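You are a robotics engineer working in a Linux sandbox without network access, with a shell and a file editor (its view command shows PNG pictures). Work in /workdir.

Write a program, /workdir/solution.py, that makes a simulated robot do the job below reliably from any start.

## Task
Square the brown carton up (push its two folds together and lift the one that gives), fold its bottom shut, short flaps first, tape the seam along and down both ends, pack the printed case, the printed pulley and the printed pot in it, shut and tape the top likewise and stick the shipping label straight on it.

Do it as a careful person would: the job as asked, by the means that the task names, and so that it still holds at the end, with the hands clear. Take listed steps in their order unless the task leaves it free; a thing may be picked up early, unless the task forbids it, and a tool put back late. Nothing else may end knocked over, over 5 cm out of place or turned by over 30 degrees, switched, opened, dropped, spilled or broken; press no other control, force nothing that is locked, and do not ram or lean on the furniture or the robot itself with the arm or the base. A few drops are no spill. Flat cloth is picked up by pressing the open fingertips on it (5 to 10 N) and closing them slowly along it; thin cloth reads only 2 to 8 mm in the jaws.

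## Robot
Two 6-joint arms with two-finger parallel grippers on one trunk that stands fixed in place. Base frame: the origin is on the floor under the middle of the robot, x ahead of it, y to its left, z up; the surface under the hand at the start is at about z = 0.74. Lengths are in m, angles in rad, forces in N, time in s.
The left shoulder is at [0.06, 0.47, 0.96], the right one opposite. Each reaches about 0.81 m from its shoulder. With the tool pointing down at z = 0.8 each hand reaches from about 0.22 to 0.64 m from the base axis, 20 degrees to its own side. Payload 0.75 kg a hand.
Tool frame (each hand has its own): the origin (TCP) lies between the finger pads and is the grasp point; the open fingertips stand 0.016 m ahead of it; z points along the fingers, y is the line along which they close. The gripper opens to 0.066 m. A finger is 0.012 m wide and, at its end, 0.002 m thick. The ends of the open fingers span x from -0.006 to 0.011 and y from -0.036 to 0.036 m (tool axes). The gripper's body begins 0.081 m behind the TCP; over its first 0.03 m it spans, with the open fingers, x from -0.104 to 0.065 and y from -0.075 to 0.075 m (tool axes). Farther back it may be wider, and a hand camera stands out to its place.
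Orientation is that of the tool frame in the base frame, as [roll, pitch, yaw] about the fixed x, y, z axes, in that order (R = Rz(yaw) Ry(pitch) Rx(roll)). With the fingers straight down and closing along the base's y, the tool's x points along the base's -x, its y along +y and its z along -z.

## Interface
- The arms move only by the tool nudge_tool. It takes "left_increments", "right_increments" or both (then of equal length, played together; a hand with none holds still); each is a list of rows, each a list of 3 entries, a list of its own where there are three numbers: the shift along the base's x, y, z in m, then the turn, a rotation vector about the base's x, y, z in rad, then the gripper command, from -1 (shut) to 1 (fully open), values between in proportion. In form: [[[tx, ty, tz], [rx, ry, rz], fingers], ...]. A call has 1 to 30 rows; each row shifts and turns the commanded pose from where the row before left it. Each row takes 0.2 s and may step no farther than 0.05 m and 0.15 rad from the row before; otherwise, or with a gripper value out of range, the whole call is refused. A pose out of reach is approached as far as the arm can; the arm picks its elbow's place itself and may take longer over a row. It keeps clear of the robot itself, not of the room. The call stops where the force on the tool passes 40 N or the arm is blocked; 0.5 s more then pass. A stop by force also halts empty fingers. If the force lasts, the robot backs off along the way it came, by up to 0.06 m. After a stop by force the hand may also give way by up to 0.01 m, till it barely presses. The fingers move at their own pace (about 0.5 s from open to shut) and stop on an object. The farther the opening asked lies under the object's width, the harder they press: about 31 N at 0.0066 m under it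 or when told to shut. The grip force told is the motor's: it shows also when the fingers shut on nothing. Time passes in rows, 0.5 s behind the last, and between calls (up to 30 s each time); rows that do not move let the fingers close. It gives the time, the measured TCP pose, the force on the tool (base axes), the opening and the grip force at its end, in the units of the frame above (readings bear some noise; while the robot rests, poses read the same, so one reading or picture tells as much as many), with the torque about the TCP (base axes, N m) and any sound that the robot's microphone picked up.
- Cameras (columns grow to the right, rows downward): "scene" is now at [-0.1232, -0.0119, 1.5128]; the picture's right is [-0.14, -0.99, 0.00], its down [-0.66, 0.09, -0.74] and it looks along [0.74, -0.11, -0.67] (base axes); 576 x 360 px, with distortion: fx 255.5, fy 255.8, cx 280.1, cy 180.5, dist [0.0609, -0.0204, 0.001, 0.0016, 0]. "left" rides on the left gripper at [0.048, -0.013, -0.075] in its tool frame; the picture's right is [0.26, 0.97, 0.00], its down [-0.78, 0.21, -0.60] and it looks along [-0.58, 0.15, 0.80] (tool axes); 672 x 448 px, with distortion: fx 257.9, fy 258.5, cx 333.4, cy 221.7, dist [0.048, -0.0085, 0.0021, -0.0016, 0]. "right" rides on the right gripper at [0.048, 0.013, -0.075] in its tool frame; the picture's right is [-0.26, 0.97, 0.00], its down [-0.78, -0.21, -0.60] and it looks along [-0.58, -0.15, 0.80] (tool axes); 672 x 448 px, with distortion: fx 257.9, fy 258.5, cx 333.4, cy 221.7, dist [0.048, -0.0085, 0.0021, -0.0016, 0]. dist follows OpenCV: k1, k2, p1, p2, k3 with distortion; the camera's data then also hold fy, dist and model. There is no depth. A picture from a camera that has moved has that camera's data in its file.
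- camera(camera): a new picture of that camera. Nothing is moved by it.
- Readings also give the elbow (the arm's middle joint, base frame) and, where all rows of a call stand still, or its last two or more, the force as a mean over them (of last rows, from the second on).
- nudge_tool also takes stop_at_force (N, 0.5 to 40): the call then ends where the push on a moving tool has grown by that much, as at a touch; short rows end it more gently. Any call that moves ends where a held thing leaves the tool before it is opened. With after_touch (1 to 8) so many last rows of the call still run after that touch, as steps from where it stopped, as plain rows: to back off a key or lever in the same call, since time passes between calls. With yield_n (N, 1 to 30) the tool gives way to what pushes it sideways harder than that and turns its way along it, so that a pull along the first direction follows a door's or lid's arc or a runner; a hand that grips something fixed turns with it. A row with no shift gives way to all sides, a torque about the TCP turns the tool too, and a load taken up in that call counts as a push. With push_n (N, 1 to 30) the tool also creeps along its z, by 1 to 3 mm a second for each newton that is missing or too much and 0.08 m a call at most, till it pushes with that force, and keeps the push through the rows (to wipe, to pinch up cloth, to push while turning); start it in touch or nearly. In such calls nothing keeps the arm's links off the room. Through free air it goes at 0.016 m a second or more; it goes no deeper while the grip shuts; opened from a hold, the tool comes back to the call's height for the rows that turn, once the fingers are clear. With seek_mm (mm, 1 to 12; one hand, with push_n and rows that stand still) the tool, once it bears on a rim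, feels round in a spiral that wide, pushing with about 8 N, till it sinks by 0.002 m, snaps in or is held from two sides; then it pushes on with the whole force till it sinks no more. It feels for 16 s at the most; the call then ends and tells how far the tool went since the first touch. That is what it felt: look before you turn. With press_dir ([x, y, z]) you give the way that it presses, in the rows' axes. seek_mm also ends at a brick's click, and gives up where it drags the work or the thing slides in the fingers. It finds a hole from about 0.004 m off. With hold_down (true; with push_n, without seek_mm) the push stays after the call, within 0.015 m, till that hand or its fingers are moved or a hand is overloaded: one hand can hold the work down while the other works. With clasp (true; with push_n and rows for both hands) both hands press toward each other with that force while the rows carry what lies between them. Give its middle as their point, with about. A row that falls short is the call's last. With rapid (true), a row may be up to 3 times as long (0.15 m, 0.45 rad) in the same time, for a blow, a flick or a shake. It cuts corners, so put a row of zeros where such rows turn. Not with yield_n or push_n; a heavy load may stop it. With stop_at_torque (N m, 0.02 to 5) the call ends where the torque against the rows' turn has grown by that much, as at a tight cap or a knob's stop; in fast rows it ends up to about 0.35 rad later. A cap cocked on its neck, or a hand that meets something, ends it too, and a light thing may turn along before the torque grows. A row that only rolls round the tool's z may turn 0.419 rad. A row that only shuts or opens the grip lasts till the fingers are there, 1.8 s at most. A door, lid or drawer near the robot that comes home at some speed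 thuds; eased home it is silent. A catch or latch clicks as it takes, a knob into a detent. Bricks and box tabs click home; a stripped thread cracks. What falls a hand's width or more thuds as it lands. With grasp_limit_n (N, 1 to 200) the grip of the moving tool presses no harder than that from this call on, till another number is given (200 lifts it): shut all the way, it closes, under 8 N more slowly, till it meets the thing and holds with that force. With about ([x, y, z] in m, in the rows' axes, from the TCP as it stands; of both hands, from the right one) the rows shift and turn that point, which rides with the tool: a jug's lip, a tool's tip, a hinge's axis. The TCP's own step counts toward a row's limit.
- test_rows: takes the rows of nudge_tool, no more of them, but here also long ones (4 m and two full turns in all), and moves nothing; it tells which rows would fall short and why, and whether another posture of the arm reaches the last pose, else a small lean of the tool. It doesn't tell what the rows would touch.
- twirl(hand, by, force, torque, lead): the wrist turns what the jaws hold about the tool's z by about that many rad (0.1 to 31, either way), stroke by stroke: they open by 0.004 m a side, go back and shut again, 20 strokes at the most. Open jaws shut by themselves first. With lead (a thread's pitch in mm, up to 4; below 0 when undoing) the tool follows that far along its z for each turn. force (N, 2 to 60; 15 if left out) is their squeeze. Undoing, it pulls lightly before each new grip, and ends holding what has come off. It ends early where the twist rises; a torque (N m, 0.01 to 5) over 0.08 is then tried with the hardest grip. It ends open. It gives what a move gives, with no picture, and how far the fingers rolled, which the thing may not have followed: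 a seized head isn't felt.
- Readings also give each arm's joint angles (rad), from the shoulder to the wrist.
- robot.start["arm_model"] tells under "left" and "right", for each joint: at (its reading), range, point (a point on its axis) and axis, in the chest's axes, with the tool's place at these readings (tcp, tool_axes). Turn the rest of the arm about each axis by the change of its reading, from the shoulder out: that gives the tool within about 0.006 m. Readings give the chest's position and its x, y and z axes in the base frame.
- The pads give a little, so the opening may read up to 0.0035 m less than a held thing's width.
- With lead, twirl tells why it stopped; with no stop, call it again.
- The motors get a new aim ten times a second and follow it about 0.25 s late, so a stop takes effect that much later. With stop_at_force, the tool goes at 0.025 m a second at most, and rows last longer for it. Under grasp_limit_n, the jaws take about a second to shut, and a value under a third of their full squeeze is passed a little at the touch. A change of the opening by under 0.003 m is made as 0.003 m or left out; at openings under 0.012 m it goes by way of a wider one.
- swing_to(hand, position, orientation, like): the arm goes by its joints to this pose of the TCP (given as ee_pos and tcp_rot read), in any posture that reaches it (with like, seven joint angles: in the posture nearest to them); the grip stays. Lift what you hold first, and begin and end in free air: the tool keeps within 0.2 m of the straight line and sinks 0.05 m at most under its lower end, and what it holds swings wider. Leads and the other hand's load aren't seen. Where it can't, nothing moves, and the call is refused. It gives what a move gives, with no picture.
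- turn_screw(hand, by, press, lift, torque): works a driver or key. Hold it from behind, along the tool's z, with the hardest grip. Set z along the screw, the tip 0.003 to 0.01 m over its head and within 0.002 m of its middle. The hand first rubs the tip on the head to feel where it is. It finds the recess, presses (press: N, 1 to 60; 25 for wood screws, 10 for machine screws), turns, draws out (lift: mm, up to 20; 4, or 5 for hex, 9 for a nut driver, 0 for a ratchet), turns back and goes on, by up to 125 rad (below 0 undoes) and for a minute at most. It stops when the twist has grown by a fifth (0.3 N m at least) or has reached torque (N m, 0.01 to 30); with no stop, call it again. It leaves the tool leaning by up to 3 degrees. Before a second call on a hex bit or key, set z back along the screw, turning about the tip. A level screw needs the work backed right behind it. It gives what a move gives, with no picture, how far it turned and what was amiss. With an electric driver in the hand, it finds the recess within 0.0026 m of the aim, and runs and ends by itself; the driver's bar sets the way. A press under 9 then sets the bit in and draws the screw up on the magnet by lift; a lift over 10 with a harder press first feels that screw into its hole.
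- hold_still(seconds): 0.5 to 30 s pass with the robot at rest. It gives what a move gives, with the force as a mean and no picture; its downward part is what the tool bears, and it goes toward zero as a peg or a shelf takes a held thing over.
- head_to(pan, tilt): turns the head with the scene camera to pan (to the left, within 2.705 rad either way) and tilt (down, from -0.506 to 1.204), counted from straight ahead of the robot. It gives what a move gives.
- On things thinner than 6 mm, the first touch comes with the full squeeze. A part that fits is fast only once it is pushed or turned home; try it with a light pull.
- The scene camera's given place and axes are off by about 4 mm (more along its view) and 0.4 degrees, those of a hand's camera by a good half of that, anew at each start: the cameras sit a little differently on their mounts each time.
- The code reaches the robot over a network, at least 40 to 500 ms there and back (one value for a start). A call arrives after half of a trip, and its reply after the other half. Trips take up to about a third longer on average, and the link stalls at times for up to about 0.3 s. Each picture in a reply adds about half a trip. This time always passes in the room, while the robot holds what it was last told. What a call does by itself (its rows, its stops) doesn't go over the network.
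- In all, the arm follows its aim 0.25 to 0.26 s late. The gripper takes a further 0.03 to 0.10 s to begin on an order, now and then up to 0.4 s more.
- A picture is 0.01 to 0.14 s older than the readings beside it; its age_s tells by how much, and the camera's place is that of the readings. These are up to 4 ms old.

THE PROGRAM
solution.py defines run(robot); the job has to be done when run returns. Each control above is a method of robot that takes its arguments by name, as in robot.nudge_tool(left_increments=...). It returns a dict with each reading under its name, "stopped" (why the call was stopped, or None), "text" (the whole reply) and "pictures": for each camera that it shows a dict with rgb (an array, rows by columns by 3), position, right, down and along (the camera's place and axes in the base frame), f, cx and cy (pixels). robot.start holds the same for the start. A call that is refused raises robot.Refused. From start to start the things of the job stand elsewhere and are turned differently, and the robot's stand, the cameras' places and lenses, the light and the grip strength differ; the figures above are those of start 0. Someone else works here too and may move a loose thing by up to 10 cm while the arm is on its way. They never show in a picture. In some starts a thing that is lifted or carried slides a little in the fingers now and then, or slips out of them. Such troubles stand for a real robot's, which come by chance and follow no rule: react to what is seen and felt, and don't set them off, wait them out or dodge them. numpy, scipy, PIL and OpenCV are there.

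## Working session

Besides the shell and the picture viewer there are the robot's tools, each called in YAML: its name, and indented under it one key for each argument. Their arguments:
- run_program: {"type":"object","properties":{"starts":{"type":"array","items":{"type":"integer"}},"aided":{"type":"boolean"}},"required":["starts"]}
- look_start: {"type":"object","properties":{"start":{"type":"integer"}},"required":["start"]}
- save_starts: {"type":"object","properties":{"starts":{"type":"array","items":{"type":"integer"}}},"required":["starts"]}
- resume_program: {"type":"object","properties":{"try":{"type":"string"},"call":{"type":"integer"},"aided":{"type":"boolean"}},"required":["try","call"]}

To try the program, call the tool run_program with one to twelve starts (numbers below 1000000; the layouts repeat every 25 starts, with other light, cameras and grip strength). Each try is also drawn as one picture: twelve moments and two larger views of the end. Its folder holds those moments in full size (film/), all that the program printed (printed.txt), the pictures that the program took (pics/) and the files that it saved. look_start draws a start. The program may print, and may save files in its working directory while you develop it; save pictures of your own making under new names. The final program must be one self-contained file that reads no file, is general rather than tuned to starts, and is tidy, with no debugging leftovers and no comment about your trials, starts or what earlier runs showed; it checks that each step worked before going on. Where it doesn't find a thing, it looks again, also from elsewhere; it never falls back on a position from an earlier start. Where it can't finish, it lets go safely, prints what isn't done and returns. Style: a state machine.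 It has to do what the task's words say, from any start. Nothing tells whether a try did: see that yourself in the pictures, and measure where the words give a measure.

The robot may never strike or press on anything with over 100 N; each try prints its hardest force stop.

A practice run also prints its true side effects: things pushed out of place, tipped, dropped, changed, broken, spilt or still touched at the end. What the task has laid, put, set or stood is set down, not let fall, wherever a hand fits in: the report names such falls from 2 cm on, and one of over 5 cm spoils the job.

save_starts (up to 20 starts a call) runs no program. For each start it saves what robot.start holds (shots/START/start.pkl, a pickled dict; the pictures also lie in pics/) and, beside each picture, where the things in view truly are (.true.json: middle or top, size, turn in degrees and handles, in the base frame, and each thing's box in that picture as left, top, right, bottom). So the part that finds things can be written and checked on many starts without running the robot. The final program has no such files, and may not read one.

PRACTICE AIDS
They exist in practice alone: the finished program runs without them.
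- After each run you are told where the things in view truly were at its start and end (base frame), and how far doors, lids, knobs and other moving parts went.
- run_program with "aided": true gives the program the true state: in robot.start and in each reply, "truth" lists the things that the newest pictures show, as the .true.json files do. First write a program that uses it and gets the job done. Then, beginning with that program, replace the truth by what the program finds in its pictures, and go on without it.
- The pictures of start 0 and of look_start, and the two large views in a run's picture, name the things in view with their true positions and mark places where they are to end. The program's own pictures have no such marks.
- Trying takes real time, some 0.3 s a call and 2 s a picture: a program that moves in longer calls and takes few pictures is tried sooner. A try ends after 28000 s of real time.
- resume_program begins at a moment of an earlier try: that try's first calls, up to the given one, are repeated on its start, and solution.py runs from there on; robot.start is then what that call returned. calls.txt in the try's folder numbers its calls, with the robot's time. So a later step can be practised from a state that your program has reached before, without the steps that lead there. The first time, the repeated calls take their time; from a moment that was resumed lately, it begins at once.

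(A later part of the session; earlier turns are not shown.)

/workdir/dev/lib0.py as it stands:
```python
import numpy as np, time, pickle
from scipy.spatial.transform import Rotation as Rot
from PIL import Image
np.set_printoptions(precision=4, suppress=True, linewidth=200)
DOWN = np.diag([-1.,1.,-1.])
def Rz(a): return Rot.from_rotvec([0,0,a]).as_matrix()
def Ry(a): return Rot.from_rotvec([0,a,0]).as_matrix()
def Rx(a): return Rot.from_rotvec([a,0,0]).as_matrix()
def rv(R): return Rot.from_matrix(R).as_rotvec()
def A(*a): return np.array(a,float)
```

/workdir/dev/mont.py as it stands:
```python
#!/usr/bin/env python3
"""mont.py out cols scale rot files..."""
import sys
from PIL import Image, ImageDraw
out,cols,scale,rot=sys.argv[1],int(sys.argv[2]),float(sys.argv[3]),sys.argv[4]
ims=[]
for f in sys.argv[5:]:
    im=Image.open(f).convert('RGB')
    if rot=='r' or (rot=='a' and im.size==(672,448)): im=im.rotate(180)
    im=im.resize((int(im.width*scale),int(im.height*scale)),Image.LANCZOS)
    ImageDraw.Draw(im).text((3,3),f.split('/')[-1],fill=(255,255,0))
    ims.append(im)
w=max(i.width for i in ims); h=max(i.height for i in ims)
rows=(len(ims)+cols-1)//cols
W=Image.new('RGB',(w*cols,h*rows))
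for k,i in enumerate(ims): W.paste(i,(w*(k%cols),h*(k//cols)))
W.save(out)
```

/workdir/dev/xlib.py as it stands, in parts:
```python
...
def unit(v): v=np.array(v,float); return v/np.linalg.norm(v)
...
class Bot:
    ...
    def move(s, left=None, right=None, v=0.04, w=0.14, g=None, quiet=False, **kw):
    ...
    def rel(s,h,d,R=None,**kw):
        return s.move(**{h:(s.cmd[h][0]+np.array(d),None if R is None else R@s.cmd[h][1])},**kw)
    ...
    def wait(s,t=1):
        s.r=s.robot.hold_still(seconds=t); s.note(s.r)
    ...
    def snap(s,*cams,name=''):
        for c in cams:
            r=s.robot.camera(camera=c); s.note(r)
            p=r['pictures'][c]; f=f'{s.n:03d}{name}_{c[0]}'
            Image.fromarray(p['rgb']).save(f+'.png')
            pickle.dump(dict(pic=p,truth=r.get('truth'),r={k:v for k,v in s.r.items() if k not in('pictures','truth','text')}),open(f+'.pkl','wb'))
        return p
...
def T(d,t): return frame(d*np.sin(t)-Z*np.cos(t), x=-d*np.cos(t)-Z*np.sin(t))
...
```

View /tmp/m.png

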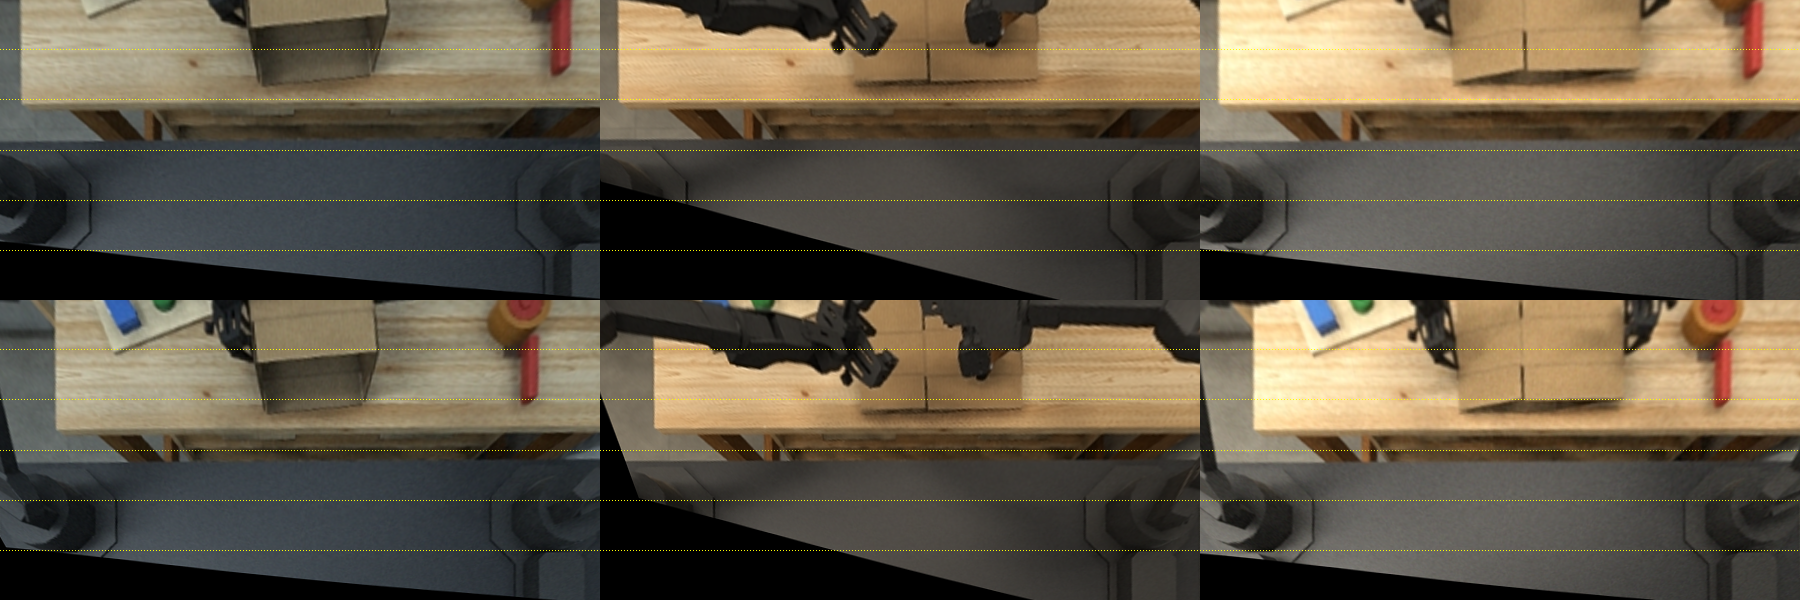

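```bash
cd /workdir; cat > solution.py <<'E'
exec(open('/workdir/dev/xlib.py').read())
def run(robot):
    b=Bot(robot,('020_start26',18))
    def th(tag=''): 
        C=b.T['brown carton']; print(f" #{b.n} {tag} th={b.T['left wall']['now']} RBF={b.T['right bottom flap']['now']}{'right bottom flap' in b.seen} KBF={b.T['back bottom flap']['now']} c={C['centre']} yaw={C['yaw']} FR={np.round(b.r.get('right_ft_force',0))}")
    c=A(*b.T['brown carton']['centre']); a=rad(b.T['brown carton']['yaw']); u=A(np.cos(a),np.sin(a),0); v=np.cross(Z,u)
    Hn=c+0.11*u-0.0465*v; Hn[2]=0.815; tip=A(0.004,0,0.016); RR=T(unit(v-u),rad(72))
    def arc(angs,r=0.055,off=0.006):
        return [(Hn+r*(-np.cos(rad(a))*v-np.sin(rad(a))*u)+off*(np.cos(rad(a))*u-np.sin(rad(a))*v)-RR@tip,RR) for a in angs]
    b.rel('left',-0.004*Z,quiet=True)
    b.rel('right',0.03*Z,quiet=True)
    b.go(right=arc([0],off=0.05)[0],g={'right':-1}); b.snap('right'); th()
    for a in (0,30,60,75,90,100):
        b.move(right=arc([a]),v=0.012,quiet=True); th()
    b.snap('right','scene')
    for a in (90,70,50,30,0):
        b.move(right=arc([a]),v=0.012,quiet=True); th()
    b.snap('right')
E
```

```text
(no output)
```

resume_program:
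  try: "runs/020_start26"
  call: 18
  aided: true

```text
start 26: the program ran to its end; ended at 43 s after 18 calls; force stops 0; side effects: carton left is still touched; carton back is still touched; picture: runs/024_start26/film.png
truly, at the start (base frame, m): brown carton middle [0.452, -0.015, 0.742], turned -88.0 degrees; printed case middle [0.542, 0.395, 0.763], turned -153.0 degrees; brown carton inside top [0.407, -0.016, 0.818], turned -88.0 degrees; printed pulley middle [0.576, 0.306, 0.764], turned -159.0 degrees; printed pot middle [0.609, 0.218, 0.769], turned -159.0 degrees; shipping label middle [0.654, -0.294, 0.815], turned -97.0 degrees; brown carton front bottom flap middle [0.363, -0.018, 0.742], turned to 0.0 degrees (shut 90.0, open 0.0); brown carton left bottom flap middle [0.366, 0.017, 0.748], turned to 0.0 degrees (shut 90.0, open 0.0); brown carton back bottom flap middle [0.368, -0.168, 0.751], turned to 0.0 degrees (shut 90.0, open 0.0); brown carton left wall middle [0.451, 0.02, 0.748], turned to 2.0 degrees (shut 90.0, open 0.0); brown carton back wall middle [0.457, -0.165, 0.751], turned to 178.0 degrees (shut 90.0, open 0.0); brown carton left top flap middle [0.535, 0.023, 0.748], turned to 0.0 degrees (shut 90.0, open 0.0); brown carton front top flap middle [0.541, -0.012, 0.742], turned to 0.0 degrees (shut 90.0, open 0.0); brown carton back top flap middle [0.546, -0.162, 0.751], turned to 0.0 degrees (shut 90.0, open 0.0); parts board middle [0.576, 0.306, 0.744], turned -159.0 degrees
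truly, at the end (base frame, m): brown carton middle [0.464, -0.026, 0.742], turned -83.0 degrees; printed case middle [0.542, 0.395, 0.763], turned -153.0 degrees; brown carton inside top [0.42, -0.032, 0.819], turned -83.0 degrees; printed pulley middle [0.576, 0.306, 0.764], turned -159.0 degrees; printed pot middle [0.609, 0.218, 0.769], turned -159.0 degrees; shipping label middle [0.654, -0.294, 0.815], turned -97.0 degrees; brown carton left wall middle [0.449, 0.088, 0.818], turned to 92.5 degrees (shut 90.0, open 0.0); brown carton right bottom flap middle [0.418, -0.104, 0.817], turned to 76.7 degrees (shut 90.0, open 0.0); brown carton left top flap middle [0.534, 0.099, 0.818], turned to 0.0 degrees (shut 90.0, open 0.0); brown carton left bottom flap middle [0.365, 0.077, 0.818], turned to -0.0 degrees (shut 90.0, open 0.0); brown carton right wall middle [0.478, -0.133, 0.819], turned to 92.5 degrees (shut 90.0, open 0.0); brown carton back bottom flap middle [0.375, -0.031, 0.894], turned to 1.4 degrees (shut 90.0, open 0.0); brown carton front bottom flap middle [0.376, -0.037, 0.742], turned to -0.0 degrees (shut 90.0, open 0.0); brown carton front top flap middle [0.552, -0.015, 0.743], turned to 1.5 degrees (shut 90.0, open 0.0); brown carton back wall middle [0.463, -0.019, 0.895], turned to 87.5 degrees (shut 90.0, open 0.0); brown carton back top flap middle [0.551, -0.008, 0.895], turned to 0.0 degrees (shut 90.0, open 0.0)
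truly, parts that move: brown carton front bottom flap turns from 90 (shut) to 0 (open) degrees: 0 at the start, -1.4 to 1 on the way, -0 at the end; brown carton left bottom flap turns from 90 (shut) to 0 (open) degrees: 0 at the start, 0 to 0 on the way, -0 at the end; brown carton back bottom flap turns from 90 (shut) to 0 (open) degrees: 0 at the start, 0 to 4.4 on the way, 1.4 at the end; brown carton left wall turns from 90 (shut) to 0 (open) degrees: 2 at the start, 2 to 92.7 on the way, 92.5 at the end; brown carton back wall turns from 90 (shut) to 0 (open) degrees: 178 at the start, 87.3 to 178 on the way, 87.5 at the end; brown carton left top flap turns from 90 (shut) to 0 (open) degrees: 0 at the start, 0 to 0 on the way, 0 at the end; brown carton front top flap turns from 90 (shut) to 0 (open) degrees: 0 at the start, 0 to 1.8 on the way, 1.5 at the end; brown carton back top flap turns from 90 (shut) to 0 (open) degrees: 0 at the start, 0 to 0 on the way, 0 at the end
  !! no IK right
  !! IK right 0.0161 elbow 2.0 wrist 0.85 [ 0.6   0.55  2.57  2.87  1.23 -3.05]
#21 r [ 0.374 -0.207  0.838] e[15. -4. 14.] a[-2.  1.  5.] F[3. 1. 5.] w0.0 24.4
  >> right hand out of reach, approached as far as the arm can: row 6 (row 6: joint 6 at its end (1 is at the shoulder); short by 0.013 m and 0.087 rad)
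 #22  th=90.2 RBF=0.1True KBF=0.0 c=[0.455, -0.025, 0.742] yaw=-85.0 FR=[3. 1. 5.]
  !! IK right 0.0155 elbow 2.48 wrist 1.15 [ 0.76  0.55  2.48  3.03  1.15 -3.05]
 #23  th=90.3 RBF=10.3True KBF=0.0 c=[0.455, -0.025, 0.742] yaw=-85.0 FR=[-6. -7.  5.]
  !! IK right 0.017 elbow 2.41 wrist 1.09 [ 0.84  0.56  2.41  3.05  1.09 -3.05]
 #24  th=90.3 RBF=38.3True KBF=0.0 c=[0.455, -0.025, 0.742] yaw=-85.0 FR=[-7. -9.  4.]
  !! IK right 0.0179 elbow 2.31 wrist 1.01 [ 0.85  0.59  2.31  3.05  1.01 -3.05]
 #25  th=90.3 RBF=62.9True KBF=0.0 c=[0.456, -0.026, 0.742] yaw=-84.0 FR=[-7. -7.  4.]
  !! IK right 0.0164 elbow 2.25 wrist 0.97 [ 0.84  0.6   2.25  3.05  0.97 -3.05]
 #26  th=90.3 RBF=73.2True KBF=0.0 c=[0.456, -0.026, 0.742] yaw=-84.0 FR=[-11.  -7.   5.]
  !! IK right 0.013 elbow 2.21 wrist 0.94 [ 0.82  0.62  2.21  3.05  0.94 -3.05]
 #27  th=92.5 RBF=77.0True KBF=4.4 c=[0.461, -0.026, 0.743] yaw=-82.0 FR=[-14. -12.   6.]
  !! IK right 0.0113 elbow 2.18 wrist 0.92 [ 0.8   0.62  2.18  3.05  0.92 -3.05]
 #28  th=92.7 RBF=77.0True KBF=2.9 c=[0.47, -0.023, 0.742] yaw=-81.0 FR=[-16. -14.   6.]
  !! IK right 0.0118 elbow 2.21 wrist 0.94 [ 0.82  0.62  2.21  3.05  0.94 -3.05]
 #31  th=92.6 RBF=77.1True KBF=3.0 c=[0.47, -0.023, 0.742] yaw=-81.0 FR=[ 1. -2.  0.]
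  !! IK right 0.0161 elbow 2.24 wrist 0.96 [ 0.84  0.6   2.27  3.05  0.98 -3.05]
 #32  th=92.5 RBF=77.0True KBF=1.4 c=[0.468, -0.024, 0.742] yaw=-82.0 FR=[ 6.  4. -8.]
  !! IK right 0.0187 elbow 2.31 wrist 1.01 [ 0.85  0.58  2.34  3.05  1.03 -3.05]
 #33  th=92.5 RBF=76.9True KBF=1.4 c=[0.465, -0.026, 0.742] yaw=-82.0 FR=[ 6.  4. -8.]
  !! IK right 0.0178 elbow 2.38 wrist 1.06 [ 0.84  0.56  2.41  3.05  1.09 -3.05]
 #34  th=92.5 RBF=76.8True KBF=1.4 c=[0.465, -0.026, 0.742] yaw=-82.0 FR=[ 5.  4. -7.]
  !! IK right 0.0153 elbow 2.43 wrist 1.11 [ 0.76  0.55  2.48  3.03  1.15 -3.05]
 #35  th=92.5 RBF=76.7True KBF=1.4 c=[0.464, -0.026, 0.742] yaw=-83.0 FR=[ 4.  4. -9.]
```

```bash
cd /workdir/runs/024_start26; python3 ../../dev/mont.py /tmp/m.png 3 0.9 a 029_r.png 036_r.png 030_s.png
```

```text
(no output)
```

View /tmp/m.png

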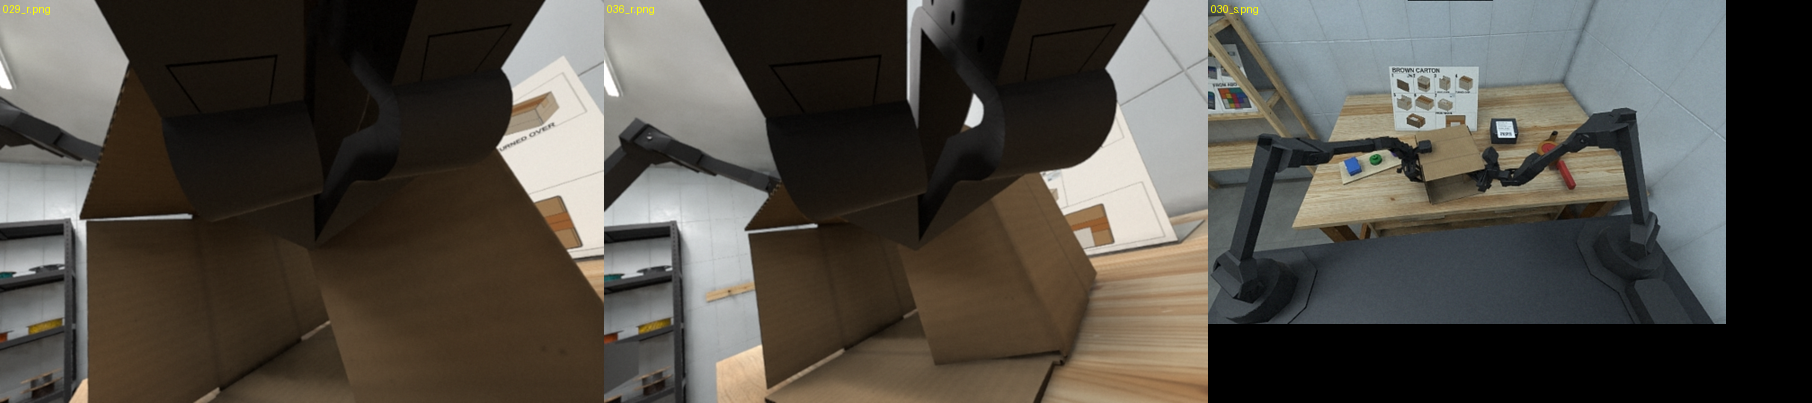

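```bash
cd /workdir; cat > solution.py <<'E'
exec(open('/workdir/dev/xlib.py').read())
def run(robot):
    b=Bot(robot,('024_start26',36))
    def th(tag=''): 
        C=b.T['brown carton']; print(f" #{b.n} {tag} th={b.T['left wall']['now']} RBF={b.T['right bottom flap']['now']} RTF={b.T['right top flap']['now']}{'right top flap' in b.seen} FTF={b.T['front top flap']['now']} c={C['centre']} yaw={C['yaw']}")
    c=A(*b.T['brown carton']['centre']); a=rad(b.T['brown carton']['yaw']); u=A(np.cos(a),np.sin(a),0); v=np.cross(Z,u)
    Hn=c+0.107*u+0.0465*v; Hn[2]=0.83; tip=A(0.004,0,0.016); RR=T(-u,rad(50))
    def arc(angs,r=0.06,off=0.006):
        return [(Hn+r*(np.cos(rad(a))*v-np.sin(rad(a))*u)+off*(np.cos(rad(a))*u+np.sin(rad(a))*v)-RR@tip,RR) for a in angs]
    b.rel('right',0.05*u+0.05*Z,quiet=True)
    b.go(right=arc([0],off=0.05)[0],g={'right':-1}); b.snap('right'); th()
    for a in (15,30,45,60):
        b.move(right=arc(np.linspace(0,a,4)),v=0.012,quiet=True); th('push')
        b.move(right=arc(np.linspace(a,-5,4)),v=0.012,quiet=True); th('rest')
    b.rel('right',0.05*u+0.08*Z,quiet=True)
    b.rel('left',0.03*Z,v=0.01,quiet=True); th()
    b.rel('left',-0.08*u+0.05*Z,quiet=True); th()
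    b.snap('scene')
    for i in range(3): b.wait(5); th()
E
```

```text
(no output)
```

resume_program:
  try: "runs/024_start26"
  call: 36
  aided: true

```text
start 26: the program ran to its end; ended at 83 s after 18 calls; force stops 0; side effects: none; picture: runs/025_start26/film.png
truly, at the start (base frame, m): brown carton middle [0.452, -0.015, 0.742], turned -88.0 degrees; printed case middle [0.542, 0.395, 0.763], turned -153.0 degrees; brown carton inside top [0.407, -0.016, 0.818], turned -88.0 degrees; printed pulley middle [0.576, 0.306, 0.764], turned -159.0 degrees; printed pot middle [0.609, 0.218, 0.769], turned -159.0 degrees; shipping label middle [0.654, -0.294, 0.815], turned -97.0 degrees; brown carton front bottom flap middle [0.363, -0.018, 0.742], turned to 0.0 degrees (shut 90.0, open 0.0); brown carton left bottom flap middle [0.366, 0.017, 0.748], turned to 0.0 degrees (shut 90.0, open 0.0); brown carton back bottom flap middle [0.368, -0.168, 0.751], turned to 0.0 degrees (shut 90.0, open 0.0); brown carton left wall middle [0.451, 0.02, 0.748], turned to 2.0 degrees (shut 90.0, open 0.0); brown carton back wall middle [0.457, -0.165, 0.751], turned to 178.0 degrees (shut 90.0, open 0.0); brown carton left top flap middle [0.535, 0.023, 0.748], turned to 0.0 degrees (shut 90.0, open 0.0); brown carton front top flap middle [0.541, -0.012, 0.742], turned to 0.0 degrees (shut 90.0, open 0.0); brown carton back top flap middle [0.546, -0.162, 0.751], turned to 0.0 degrees (shut 90.0, open 0.0); parts board middle [0.576, 0.306, 0.744], turned -159.0 degrees
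truly, at the end (base frame, m): brown carton middle [0.454, -0.022, 0.742], turned -83.0 degrees; printed case middle [0.542, 0.395, 0.763], turned -153.0 degrees; printed pulley middle [0.576, 0.306, 0.764], turned -159.0 degrees; printed pot middle [0.609, 0.218, 0.769], turned -159.0 degrees; shipping label middle [0.654, -0.294, 0.815], turned -97.0 degrees; brown carton left wall middle [0.441, 0.08, 0.818], turned to 82.7 degrees (shut 90.0, open 0.0); brown carton left top flap middle [0.525, 0.09, 0.818], turned to 0.0 degrees (shut 90.0, open 0.0); brown carton right top flap middle [0.551, -0.123, 0.819], turned to 13.6 degrees (shut 90.0, open 0.0); brown carton left bottom flap middle [0.357, 0.07, 0.818], turned to -0.0 degrees (shut 90.0, open 0.0); brown carton right wall middle [0.469, -0.142, 0.818], turned to 82.7 degrees (shut 90.0, open 0.0); label feeder middle [0.68, -0.297, 0.777], turned -97.0 degrees; brown carton back top flap middle [0.544, -0.03, 0.894], turned to 0.0 degrees (shut 90.0, open 0.0); parts board middle [0.576, 0.306, 0.744], turned -159.0 degrees; brown carton back wall middle [0.456, -0.04, 0.894], turned to 97.3 degrees (shut 90.0, open 0.0); brown carton front top flap middle [0.542, -0.011, 0.743], turned to 1.2 degrees (shut 90.0, open 0.0); brown carton front bottom flap middle [0.366, -0.033, 0.742], turned to 0.0 degrees (shut 90.0, open 0.0)
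truly, parts that move: brown carton front bottom flap turns from 90 (shut) to 0 (open) degrees: 0 at the start, -1.4 to 1 on the way, 0 at the end; brown carton left bottom flap turns from 90 (shut) to 0 (open) degrees: 0 at the start, 0 to 0 on the way, -0 at the end; brown carton back bottom flap turns from 90 (shut) to 0 (open) degrees: 0 at the start, 0 to 4.4 on the way, 1.4 at the end; brown carton left wall turns from 90 (shut) to 0 (open) degrees: 2 at the start, 2 to 92.7 on the way, 82.7 at the end; brown carton back wall turns from 90 (shut) to 0 (open) degrees: 178 at the start, 87.3 to 178 on the way, 97.3 at the end; brown carton left top flap turns from 90 (shut) to 0 (open) degrees: 0 at the start, 0 to 0 on the way, 0 at the end; brown carton front top flap turns from 90 (shut) to 0 (open) degrees: 0 at the start, 0 to 1.8 on the way, 1.2 at the end; brown carton back top flap turns from 90 (shut) to 0 (open) degrees: 0 at the start, 0 to 0 on the way, 0 at the end
  !! IK right 0.011 elbow 2.56 wrist 1.04 [ 0.57  0.31  2.61  2.81  1.04 -3.05]
#38 r [ 0.601 -0.185  0.849] e[11. -6.  6.] a[-2.  3.  5.] F[-19.  -5.   1.] w0.0 25.1
 #39  th=92.5 RBF=76.3 RTF=-0.0True FTF=1.5 c=[0.463, -0.027, 0.742] yaw=-83.0
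  >> right hand out of reach, approached as far as the arm can: row 6 (row 6: joint 2 at its end (1 is at the shoulder); short by 0.006 m and 0.0 rad)
 #40 push th=92.5 RBF=76.1 RTF=1.4True FTF=1.5 c=[0.462, -0.027, 0.742] yaw=-83.0
 #41 rest th=92.5 RBF=76.0 RTF=1.5True FTF=1.5 c=[0.462, -0.027, 0.742] yaw=-83.0
 #42 push th=92.5 RBF=75.8 RTF=9.8True FTF=1.5 c=[0.462, -0.027, 0.742] yaw=-84.0
 #43 rest th=92.5 RBF=75.5 RTF=1.4True FTF=1.5 c=[0.462, -0.027, 0.742] yaw=-84.0
 #44 push th=92.5 RBF=74.9 RTF=20.1True FTF=1.5 c=[0.461, -0.027, 0.742] yaw=-84.0
 #45 rest th=92.6 RBF=43.7 RTF=6.5True FTF=1.5 c=[0.461, -0.028, 0.742] yaw=-84.0
 #46 push th=92.6 RBF=43.7 RTF=33.5True FTF=1.2 c=[0.461, -0.028, 0.742] yaw=-84.0
 #47 rest th=92.6 RBF=43.7 RTF=13.7True FTF=1.2 c=[0.461, -0.028, 0.742] yaw=-84.0
 #49  th=90.9 RBF=43.7 RTF=13.7True FTF=1.2 c=[0.456, -0.026, 0.742] yaw=-83.0
 #50  th=82.7 RBF=43.6 RTF=13.6True FTF=1.2 c=[0.454, -0.022, 0.742] yaw=-83.0
 #52  th=82.7 RBF=43.6 RTF=13.6True FTF=1.2 c=[0.454, -0.022, 0.742] yaw=-83.0
 #53  th=82.7 RBF=43.6 RTF=13.6True FTF=1.2 c=[0.454, -0.022, 0.742] yaw=-83.0
 #54  th=82.7 RBF=43.6 RTF=13.6True FTF=1.2 c=[0.454, -0.022, 0.742] yaw=-83.0
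```

```bash
cd /workdir; ls; ls dev; ls runs | tail -20; cat dev/lib0.py; cat dev/kin.py
```

```text
dev
pics
runs
shots
solution.py
start0
an1.py
an2.py
an3.py
an4.py
kin.py
lib0.py
mont.py
vis0.py
xlib.py
012_start1
012_start26
012_start51
013_start1
014_start1
015_start1
016_start1
017_start1
018_start1
018_start26
018_start51
019_start1
019_start26
019_start51
020_start26
021_start26
022_start26
023_start26
024_start26
025_start26
import numpy as np, time, pickle
from scipy.spatial.transform import Rotation as Rot
from PIL import Image
np.set_printoptions(precision=4, suppress=True, linewidth=200)
DOWN = np.diag([-1.,1.,-1.])
def Rz(a): return Rot.from_rotvec([0,0,a]).as_matrix()
def Ry(a): return Rot.from_rotvec([0,a,0]).as_matrix()
def Rx(a): return Rot.from_rotvec([a,0,0]).as_matrix()
def rv(R): return Rot.from_matrix(R).as_rotvec()
def A(*a): return np.array(a,float)
class Kin:
    """Forward and inverse kinematics of one arm, from robot.start['arm_model']."""
    IDX = [0, 1, 3, 4, 5, 6]
    def __init__(s, m, chest):
        i = s.IDX
        s.q0 = np.array(m['at'])[i]; s.lim = np.array(m['range'])[i]
        s.pt = np.array(m['point'])[i] + chest; s.ax = np.array(m['axis'])[i]
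        s.ax /= np.linalg.norm(s.ax, axis=1)[:, None]
        s.p0 = np.array(m['tcp']) + chest
        s.R0 = Rot.from_matrix(np.array(m['tool_axes']).T).as_matrix()
        s.K = [np.array([[0,-a[2],a[1]],[a[2],0,-a[0]],[-a[1],a[0],0]]) for a in s.ax]
        s.K2 = [k@k for k in s.K]
    def chain(s, q):
        R = np.eye(3); t = np.zeros(3); P = []; X = []
        for j in range(6):
            P.append(R@s.pt[j]+t); X.append(R@s.ax[j])
            a = q[j]-s.q0[j]
            Rj = np.eye(3)+np.sin(a)*s.K[j]+(1-np.cos(a))*s.K2[j]
            t = t+R@(s.pt[j]-Rj@s.pt[j]); R = R@Rj
        return R@s.p0+t, R@s.R0, np.array(P), np.array(X)
    def fk(s, q): return s.chain(q)[:2]
    def jac(s, q):
        p, R, P, X = s.chain(q)
        return np.vstack([np.cross(X, p-P).T, X.T])
    def ik(s, p, R, q, n=40):
        q = np.array(q, float)
        for _ in range(n):
            pc, Rc, P, X = s.chain(q)
            e = np.r_[p-pc, 0.2*rv(R@Rc.T)]
            if np.linalg.norm(e) < 1e-5: break
            J = np.vstack([np.cross(X, pc-P).T, 0.2*X.T])
            d = J.T@np.linalg.solve(J@J.T+1e-5*np.eye(6), e)
            q = np.clip(q+d*min(1, 0.3/max(1e-9,np.abs(d).max())), s.lim[:,0], s.lim[:,1])
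        return q, np.linalg.norm(e)
```

```bash
cd /workdir; cat dev/xlib.py; cat dev/vis0.py; cat dev/mont.py; cat solution.py
```

```text
exec(open('/workdir/dev/lib0.py').read()); exec(open('/workdir/dev/kin.py').read())
import glob
H=('left','right'); rad=np.radians; deg=np.degrees
def unit(v): v=np.array(v,float); return v/np.linalg.norm(v)
def frame(z, x=None, y=None):
    z=unit(z)
    if x is not None:
        x=unit(np.array(x)-z*np.dot(x,z)); y=np.cross(z,x)
    else:
        y=unit(np.array(y)-z*np.dot(y,z)); x=np.cross(y,z)
    return np.column_stack([x,y,z])
def rot(ax,a): return Rot.from_rotvec(unit(ax)*a).as_matrix()
Z=A(0,0,1); X=A(1,0,0); Y=A(0,1,0)
class Bot:
    def __init__(s, robot, resume=None):
        s.robot=robot; s.r=robot.start; s.n=0; s.hist={}; s.T={}; s.v={}; s.pics={}
        if resume:
            d=pickle.load(open(f'/workdir/runs/{resume[0]}/state.pkl','rb'))
            s.n=resume[1]; s.hist={k:v for k,v in d.items() if k<=s.n}
            s.cmd,s.g,s.model,s.v,s.T=pickle.loads(d[s.n])
        else:
            s.cmd={h:s.pose(h) for h in H}; s.g={h:1 for h in H}; s.model=robot.start['arm_model']
        s.K={h:Kin(s.model[h],A(0,0,0.96)) for h in H}
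        s.note(s.r, 0)
    def note(s,r,inc=1):
        s.n+=inc
        for t in r.get('truth',[]): s.T[t['name'].replace('brown carton ','')]=t
        s.seen={t['name'].replace('brown carton ','') for t in r.get('truth',[])}
        s.save()
    def save(s):
        s.hist[s.n]=pickle.dumps((s.cmd,s.g,s.model,s.v,s.T))
        pickle.dump(s.hist,open('state.pkl','wb'))
    def pose(s,h): return np.array(s.r[h+'_ee_pos']), Rot.from_euler('xyz', s.r[h+'_tcp_rot']).as_matrix()
    def q(s,h): return np.array(s.r[h+'_joint angles'])[Kin.IDX]
    def move(s, left=None, right=None, v=0.04, w=0.14, g=None, quiet=False, **kw):
        W={h:x for h,x in (('left',left),('right',right)) if x is not None}
        for h in W:
            if isinstance(W[h],tuple): W[h]=[W[h]]
        if g: s.g.update(g)
        for h in (g or {}):
            if h not in W: W[h]=[(None,None)]
        m=max(len(x) for x in W.values())
        cur={h:s.cmd[h] for h in W}; P={h:[] for h in W}
        for k in range(m):
            tg={}; n=1
            for h in W:
                p,R=W[h][min(k,len(W[h])-1)]
                tg[h]=(cur[h][0] if p is None else np.array(p,float), cur[h][1] if R is None else R)
                n=int(max(n,np.ceil(np.linalg.norm(tg[h][0]-cur[h][0])/v-1e-6),np.ceil(np.linalg.norm(rv(tg[h][1]@cur[h][1].T))/w-1e-6)))
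            for h in W:
                d=tg[h][0]-cur[h][0]; a=rv(tg[h][1]@cur[h][1].T)
                P[h]+=[(cur[h][0]+d*(i+1)/n, Rot.from_rotvec(a*(i+1)/n).as_matrix()@cur[h][1]) for i in range(n)]
                cur[h]=tg[h]
        for h in W:
            q=s.q(h); bad=0; el=9; wr=9
            for p,R in P[h]:
                q,e=s.K[h].ik(p,R,q); bad=max(bad,e); el=min(el,q[2]); wr=min(wr,abs(q[4]))
            if bad>1e-3 or el<0.55 or wr<0.15: print('  !! IK',h,round(bad,4),'elbow',round(el,2),'wrist',round(wr,2),q.round(2))
        N=len(P[next(iter(W))])
        for i in range(0,N,30):
            rows={}
            for h in W:
                pp=[s.cmd[h]]+P[h][i:i+30]
                rows[h+'_increments']=[[[float(x) for x in b[0]-a[0]],[float(x) for x in rv(b[1]@a[1].T)],s.g[h]] for a,b in zip(pp,pp[1:])]
            s.r=r=s.robot.nudge_tool(**rows,**kw)
            for h in W:
                seg=[s.cmd[h]]+P[h][i:i+30]
                s.cmd[h]=seg[-1]
                if r['stopped']:
                    if 'measured one' in r['stopped']: s.cmd[h]=s.pose(h)
                    else: s.cmd[h]=min(seg,key=lambda x:np.linalg.norm(x[0]-s.pose(h)[0]))
            s.note(r)
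            if r['stopped']: print('  STOP',r['stopped']); break
        if not quiet:
            for h in W:
                p,R=s.pose(h)
                print(f"#{s.n} {h[0]} {p.round(3)} e{(1e3*(p-s.cmd[h][0])).round(0)} a{deg(rv(R@s.cmd[h][1].T)).round(0)} F{np.round(r[h+'_ft_force'])} w{r[h+'_gripper_width']} {r[h+'_grasp_force']}")
        for l in r['text'].split('\n'):
            if not l.startswith(('left_','right_','time_s','chest','head pan','left joints','right joints','stopped in','stops so far')): print('  >>',l)
        return r
    def settle(s, left=None, right=None, n=2, tol=0.002):
        W={h:x for h,x in (('left',left),('right',right)) if x is not None}
        s.move(**W)
        for _ in range(n):
            E={h:(W[h][0]-s.pose(h)[0]) for h in W}
            if max(np.linalg.norm(e) for e in E.values())<tol: break
            s.move(**{h:(s.cmd[h][0]+E[h],None) for h in W})
    def rel(s,h,d,R=None,**kw):
        return s.move(**{h:(s.cmd[h][0]+np.array(d),None if R is None else R@s.cmd[h][1])},**kw)
    def grip(s,h,g,**kw): return s.move(g={h:g},**kw)
    def wait(s,t=1):
        s.r=s.robot.hold_still(seconds=t); s.note(s.r)
    def head(s,pan,tilt):
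        s.r=s.robot.head_to(pan=pan,tilt=tilt); s.note(s.r)
    def snap(s,*cams,name=''):
        for c in cams:
            r=s.robot.camera(camera=c); s.note(r)
            p=r['pictures'][c]; f=f'{s.n:03d}{name}_{c[0]}'
            Image.fromarray(p['rgb']).save(f+'.png')
            pickle.dump(dict(pic=p,truth=r.get('truth'),r={k:v for k,v in s.r.items() if k not in('pictures','truth','text')}),open(f+'.pkl','wb'))
        return p
    def state(s):
        o=f'   #{s.n} t={s.r["time_s"]} '
        for k,t in s.T.items():
            if k not in s.seen: continue
            if 'now' in t: o+=''.join(w[0] if w!='back' else 'k' for w in k.split()).upper()+f"={t['now']:.0f} "
            elif k.startswith(('brown','red tape')) or 'tape' in k: o+=f"[{k} {t.get('centre')} y{t.get('yaw')} t{t.get('tilt')}] "
        print(o)
def variant(n):
    import os
    for k in range(100):
        try:
            os.close(os.open(f'/tmp/var_{k}',os.O_CREAT|os.O_EXCL)); return k%n
        except FileExistsError: pass
def T(d,t): return frame(d*np.sin(t)-Z*np.cos(t), x=-d*np.cos(t)-Z*np.sin(t))
def iks(K,p,R,n=12):
    out=[]; a=np.arctan2(p[1]-K.pt[0][1],p[0]-K.pt[0][0])
    for q4,q5,q6 in [(0,1,0),(0,1,2.5),(0,1,-2.5),(0,-1,0),(0,-1,2.5),(0,-1,-2.5),(1.6,1,-1.6),(-1.6,1,1.6),(1.6,-1,-1.6),(-1.6,-1,1.6),(1.6,1,1.6),(-1.6,1,-1.6),(1.6,-1,1.6),(-1.6,-1,-1.6),(2.8,1,0),(-2.8,1,0),(2.8,-1,0),(-2.8,-1,0)]:
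        q,e=K.ik(p,R,A(a,0.2,1.6,q4,q5,q6),60)
        if e<1e-4 and all(np.abs(q-o).max()>0.1 for o in out): out.append(q)
    return out
def track(K,path,q):
    worst=0; Q=[]
    for p,R in path:
        q,e=K.ik(p,R,q); worst=max(worst,e); Q.append(q)
    return worst,np.array(Q)
def _swing(s,h,p,R,like=None):
    kw={} if like is None else dict(like=[float(x) for x in np.insert(like,2,0)])
    s.r=r=s.robot.swing_to(hand=h,position=[float(x) for x in p],orientation=[float(x) for x in Rot.from_matrix(R).as_euler('xyz')],**kw)
    s.cmd[h]=(np.array(p),R); s.note(r); pm,Rm=s.pose(h)
    print(f"#{s.n} swing {h[0]} e{(1e3*(pm-p)).round(0)} a{deg(rv(Rm@R.T)).round(0)} q{s.q(h).round(2)}",r['stopped'] or '')
Bot.swing=_swing
def gunframe(t,nin,nu):
    """gun axes for travel t, inward normal nin, pitch nu"""
    gx=nin*np.cos(nu)+t*np.sin(nu); gy=nin*np.sin(nu)-t*np.cos(nu)
    return np.column_stack([gx,gy,np.cross(gx,gy)])
def tool_in_gun(tilt):
    s_,c_=np.sin(tilt),np.cos(tilt)
    return np.column_stack([A(-c_,0,-s_),A(0,1,0),A(s_,0,-c_)])
ROLLER=A(0.141,-0.050,0)
def lookpose(h,eye,target,up=Z):
    """tool pose with the target in the free upper middle of the picture (camera side down)"""
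    s_=1 if h=='left' else -1
    d=unit(np.array(target)-eye); F=frame(d,x=-np.array(up))
    dt=unit(A(-0.17,0.06*s_,1)); Ft=frame(dt,x=X)
    R=F@Ft.T
    return np.array(eye)-R@A(0.048,-0.013*s_,-0.075),R
def wristpath(K,q0,p0,p1,q1,n):
    """straight TCP line, wrist joints interpolated"""
    out=[]; q=q0.copy()
    for i in range(1,n+1):
        f=i/n; q[3:]=q0[3:]+(q1[3:]-q0[3:])*f; p=p0+(p1-p0)*f
        for _ in range(20):
            e=p-K.fk(q)[0]
            if np.linalg.norm(e)<1e-5: break
            J=K.jac(q)[:3,:3]; q[:3]+=J.T@np.linalg.solve(J@J.T+1e-4*np.eye(3),e)
            q[2]=max(q[2],0.5)
        out.append(K.fk(q))
    return out
def _route(s,h,p,R,q1=None):
    K=s.K[h]; p0,R0=s.cmd[h]; q0,_=K.ik(p0,R0,s.q(h))
    if q1 is None:
        S=[q for q in iks(K,p,R) if q[4]*q0[4]>0]
        if not S: print('  !! no IK',h); return [(p,R)]
        q1=min(S,key=lambda q:np.abs(q-q0).sum())
    n=int(max(2,np.abs(q1-q0)[3:].max()/0.12,np.linalg.norm(p-p0)/0.04))+1
    return wristpath(K,q0,p0,np.array(p),q1,n)[:-1]+[(np.array(p),R)]
Bot.route=_route
def _go(s,left=None,right=None,**kw):
    W={h:s.route(h,*x) for h,x in (('left',left),('right',right)) if x is not None}
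    return s.move(**W,**kw)
Bot.go=_go
def _raw(s,**kw):
    s.r=s.robot.nudge_tool(**kw); s.note(s.r)
    if s.r['stopped']: print('  STOP',s.r['stopped'])
    return s.r
Bot.raw=_raw
def rows(d,n,g=1,a=(0,0,0)): return [[[float(x)/n for x in d],[float(x)/n for x in a],g]]*n
import cv2
class Cam:
    def __init__(s,p):
        s.rgb=p['rgb']; s.p=np.array(p['position'],float)
        s.R=Rot.from_matrix(np.column_stack([p['right'],p['down'],p['along']])).as_matrix()
        s.Kmat=np.array([[p['f'],0,p['cx']],[0,p.get('fy',p['f']),p['cy']],[0,0,1.]]); s.dist=np.array(p.get('dist',np.zeros(5)),float)
        s.h,s.w=s.rgb.shape[:2]
        s.img=cv2.undistort(s.rgb,s.Kmat,s.dist)
    def proj(s,P,R=None,p=None):
        c=(np.asarray(P)-(s.p if p is None else p))@(s.R if R is None else R)
        return c[...,:2]/np.maximum(c[...,2:],1e-3)*[s.Kmat[0,0],s.Kmat[1,1]]+s.Kmat[:2,2]
    def ray(s,uv):
        d=(np.asarray(uv,float)-s.Kmat[:2,2])/[s.Kmat[0,0],s.Kmat[1,1]]
        return np.concatenate([d,np.ones(d.shape[:-1]+(1,))],-1)@s.R.T
    def onz(s,uv,z):
        d=s.ray(uv); return s.p+d*((z-s.p[2])/d[...,2:])
def ortho(cam,z,x0=0.2,x1=0.8,y0=-0.6,y1=0.6,res=0.001):
    xs=np.arange(x1,x0,-res); ys=np.arange(y1,y0,-res)
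    P=np.stack(np.broadcast_arrays(xs[:,None],ys[None,:],z),-1)
    uv=cam.proj(P).astype(np.float32)
    return cv2.remap(cam.img,uv[...,0],uv[...,1],cv2.INTER_CUBIC)
#!/usr/bin/env python3
"""mont.py out cols scale rot files..."""
import sys
from PIL import Image, ImageDraw
out,cols,scale,rot=sys.argv[1],int(sys.argv[2]),float(sys.argv[3]),sys.argv[4]
ims=[]
for f in sys.argv[5:]:
    im=Image.open(f).convert('RGB')
    if rot=='r' or (rot=='a' and im.size==(672,448)): im=im.rotate(180)
    im=im.resize((int(im.width*scale),int(im.height*scale)),Image.LANCZOS)
    ImageDraw.Draw(im).text((3,3),f.split('/')[-1],fill=(255,255,0))
    ims.append(im)
w=max(i.width for i in ims); h=max(i.height for i in ims)
rows=(len(ims)+cols-1)//cols
W=Image.new('RGB',(w*cols,h*rows))
for k,i in enumerate(ims): W.paste(i,(w*(k%cols),h*(k//cols)))
W.save(out)
exec(open('/workdir/dev/xlib.py').read())
def run(robot):
    b=Bot(robot,('024_start26',36))
    def th(tag=''): 
        C=b.T['brown carton']; print(f" #{b.n} {tag} th={b.T['left wall']['now']} RBF={b.T['right bottom flap']['now']} RTF={b.T['right top flap']['now']}{'right top flap' in b.seen} FTF={b.T['front top flap']['now']} c={C['centre']} yaw={C['yaw']}")
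    c=A(*b.T['brown carton']['centre']); a=rad(b.T['brown carton']['yaw']); u=A(np.cos(a),np.sin(a),0); v=np.cross(Z,u)
    Hn=c+0.107*u+0.0465*v; Hn[2]=0.83; tip=A(0.004,0,0.016); RR=T(-u,rad(50))
    def arc(angs,r=0.06,off=0.006):
        return [(Hn+r*(np.cos(rad(a))*v-np.sin(rad(a))*u)+off*(np.cos(rad(a))*u+np.sin(rad(a))*v)-RR@tip,RR) for a in angs]
    b.rel('right',0.05*u+0.05*Z,quiet=True)
    b.go(right=arc([0],off=0.05)[0],g={'right':-1}); b.snap('right'); th()
    for a in (15,30,45,60):
        b.move(right=arc(np.linspace(0,a,4)),v=0.012,quiet=True); th('push')
        b.move(right=arc(np.linspace(a,-5,4)),v=0.012,quiet=True); th('rest')
    b.rel('right',0.05*u+0.08*Z,quiet=True)
    b.rel('left',0.03*Z,v=0.01,quiet=True); th()
    b.rel('left',-0.08*u+0.05*Z,quiet=True); th()
    b.snap('scene')
    for i in range(3): b.wait(5); th()
```

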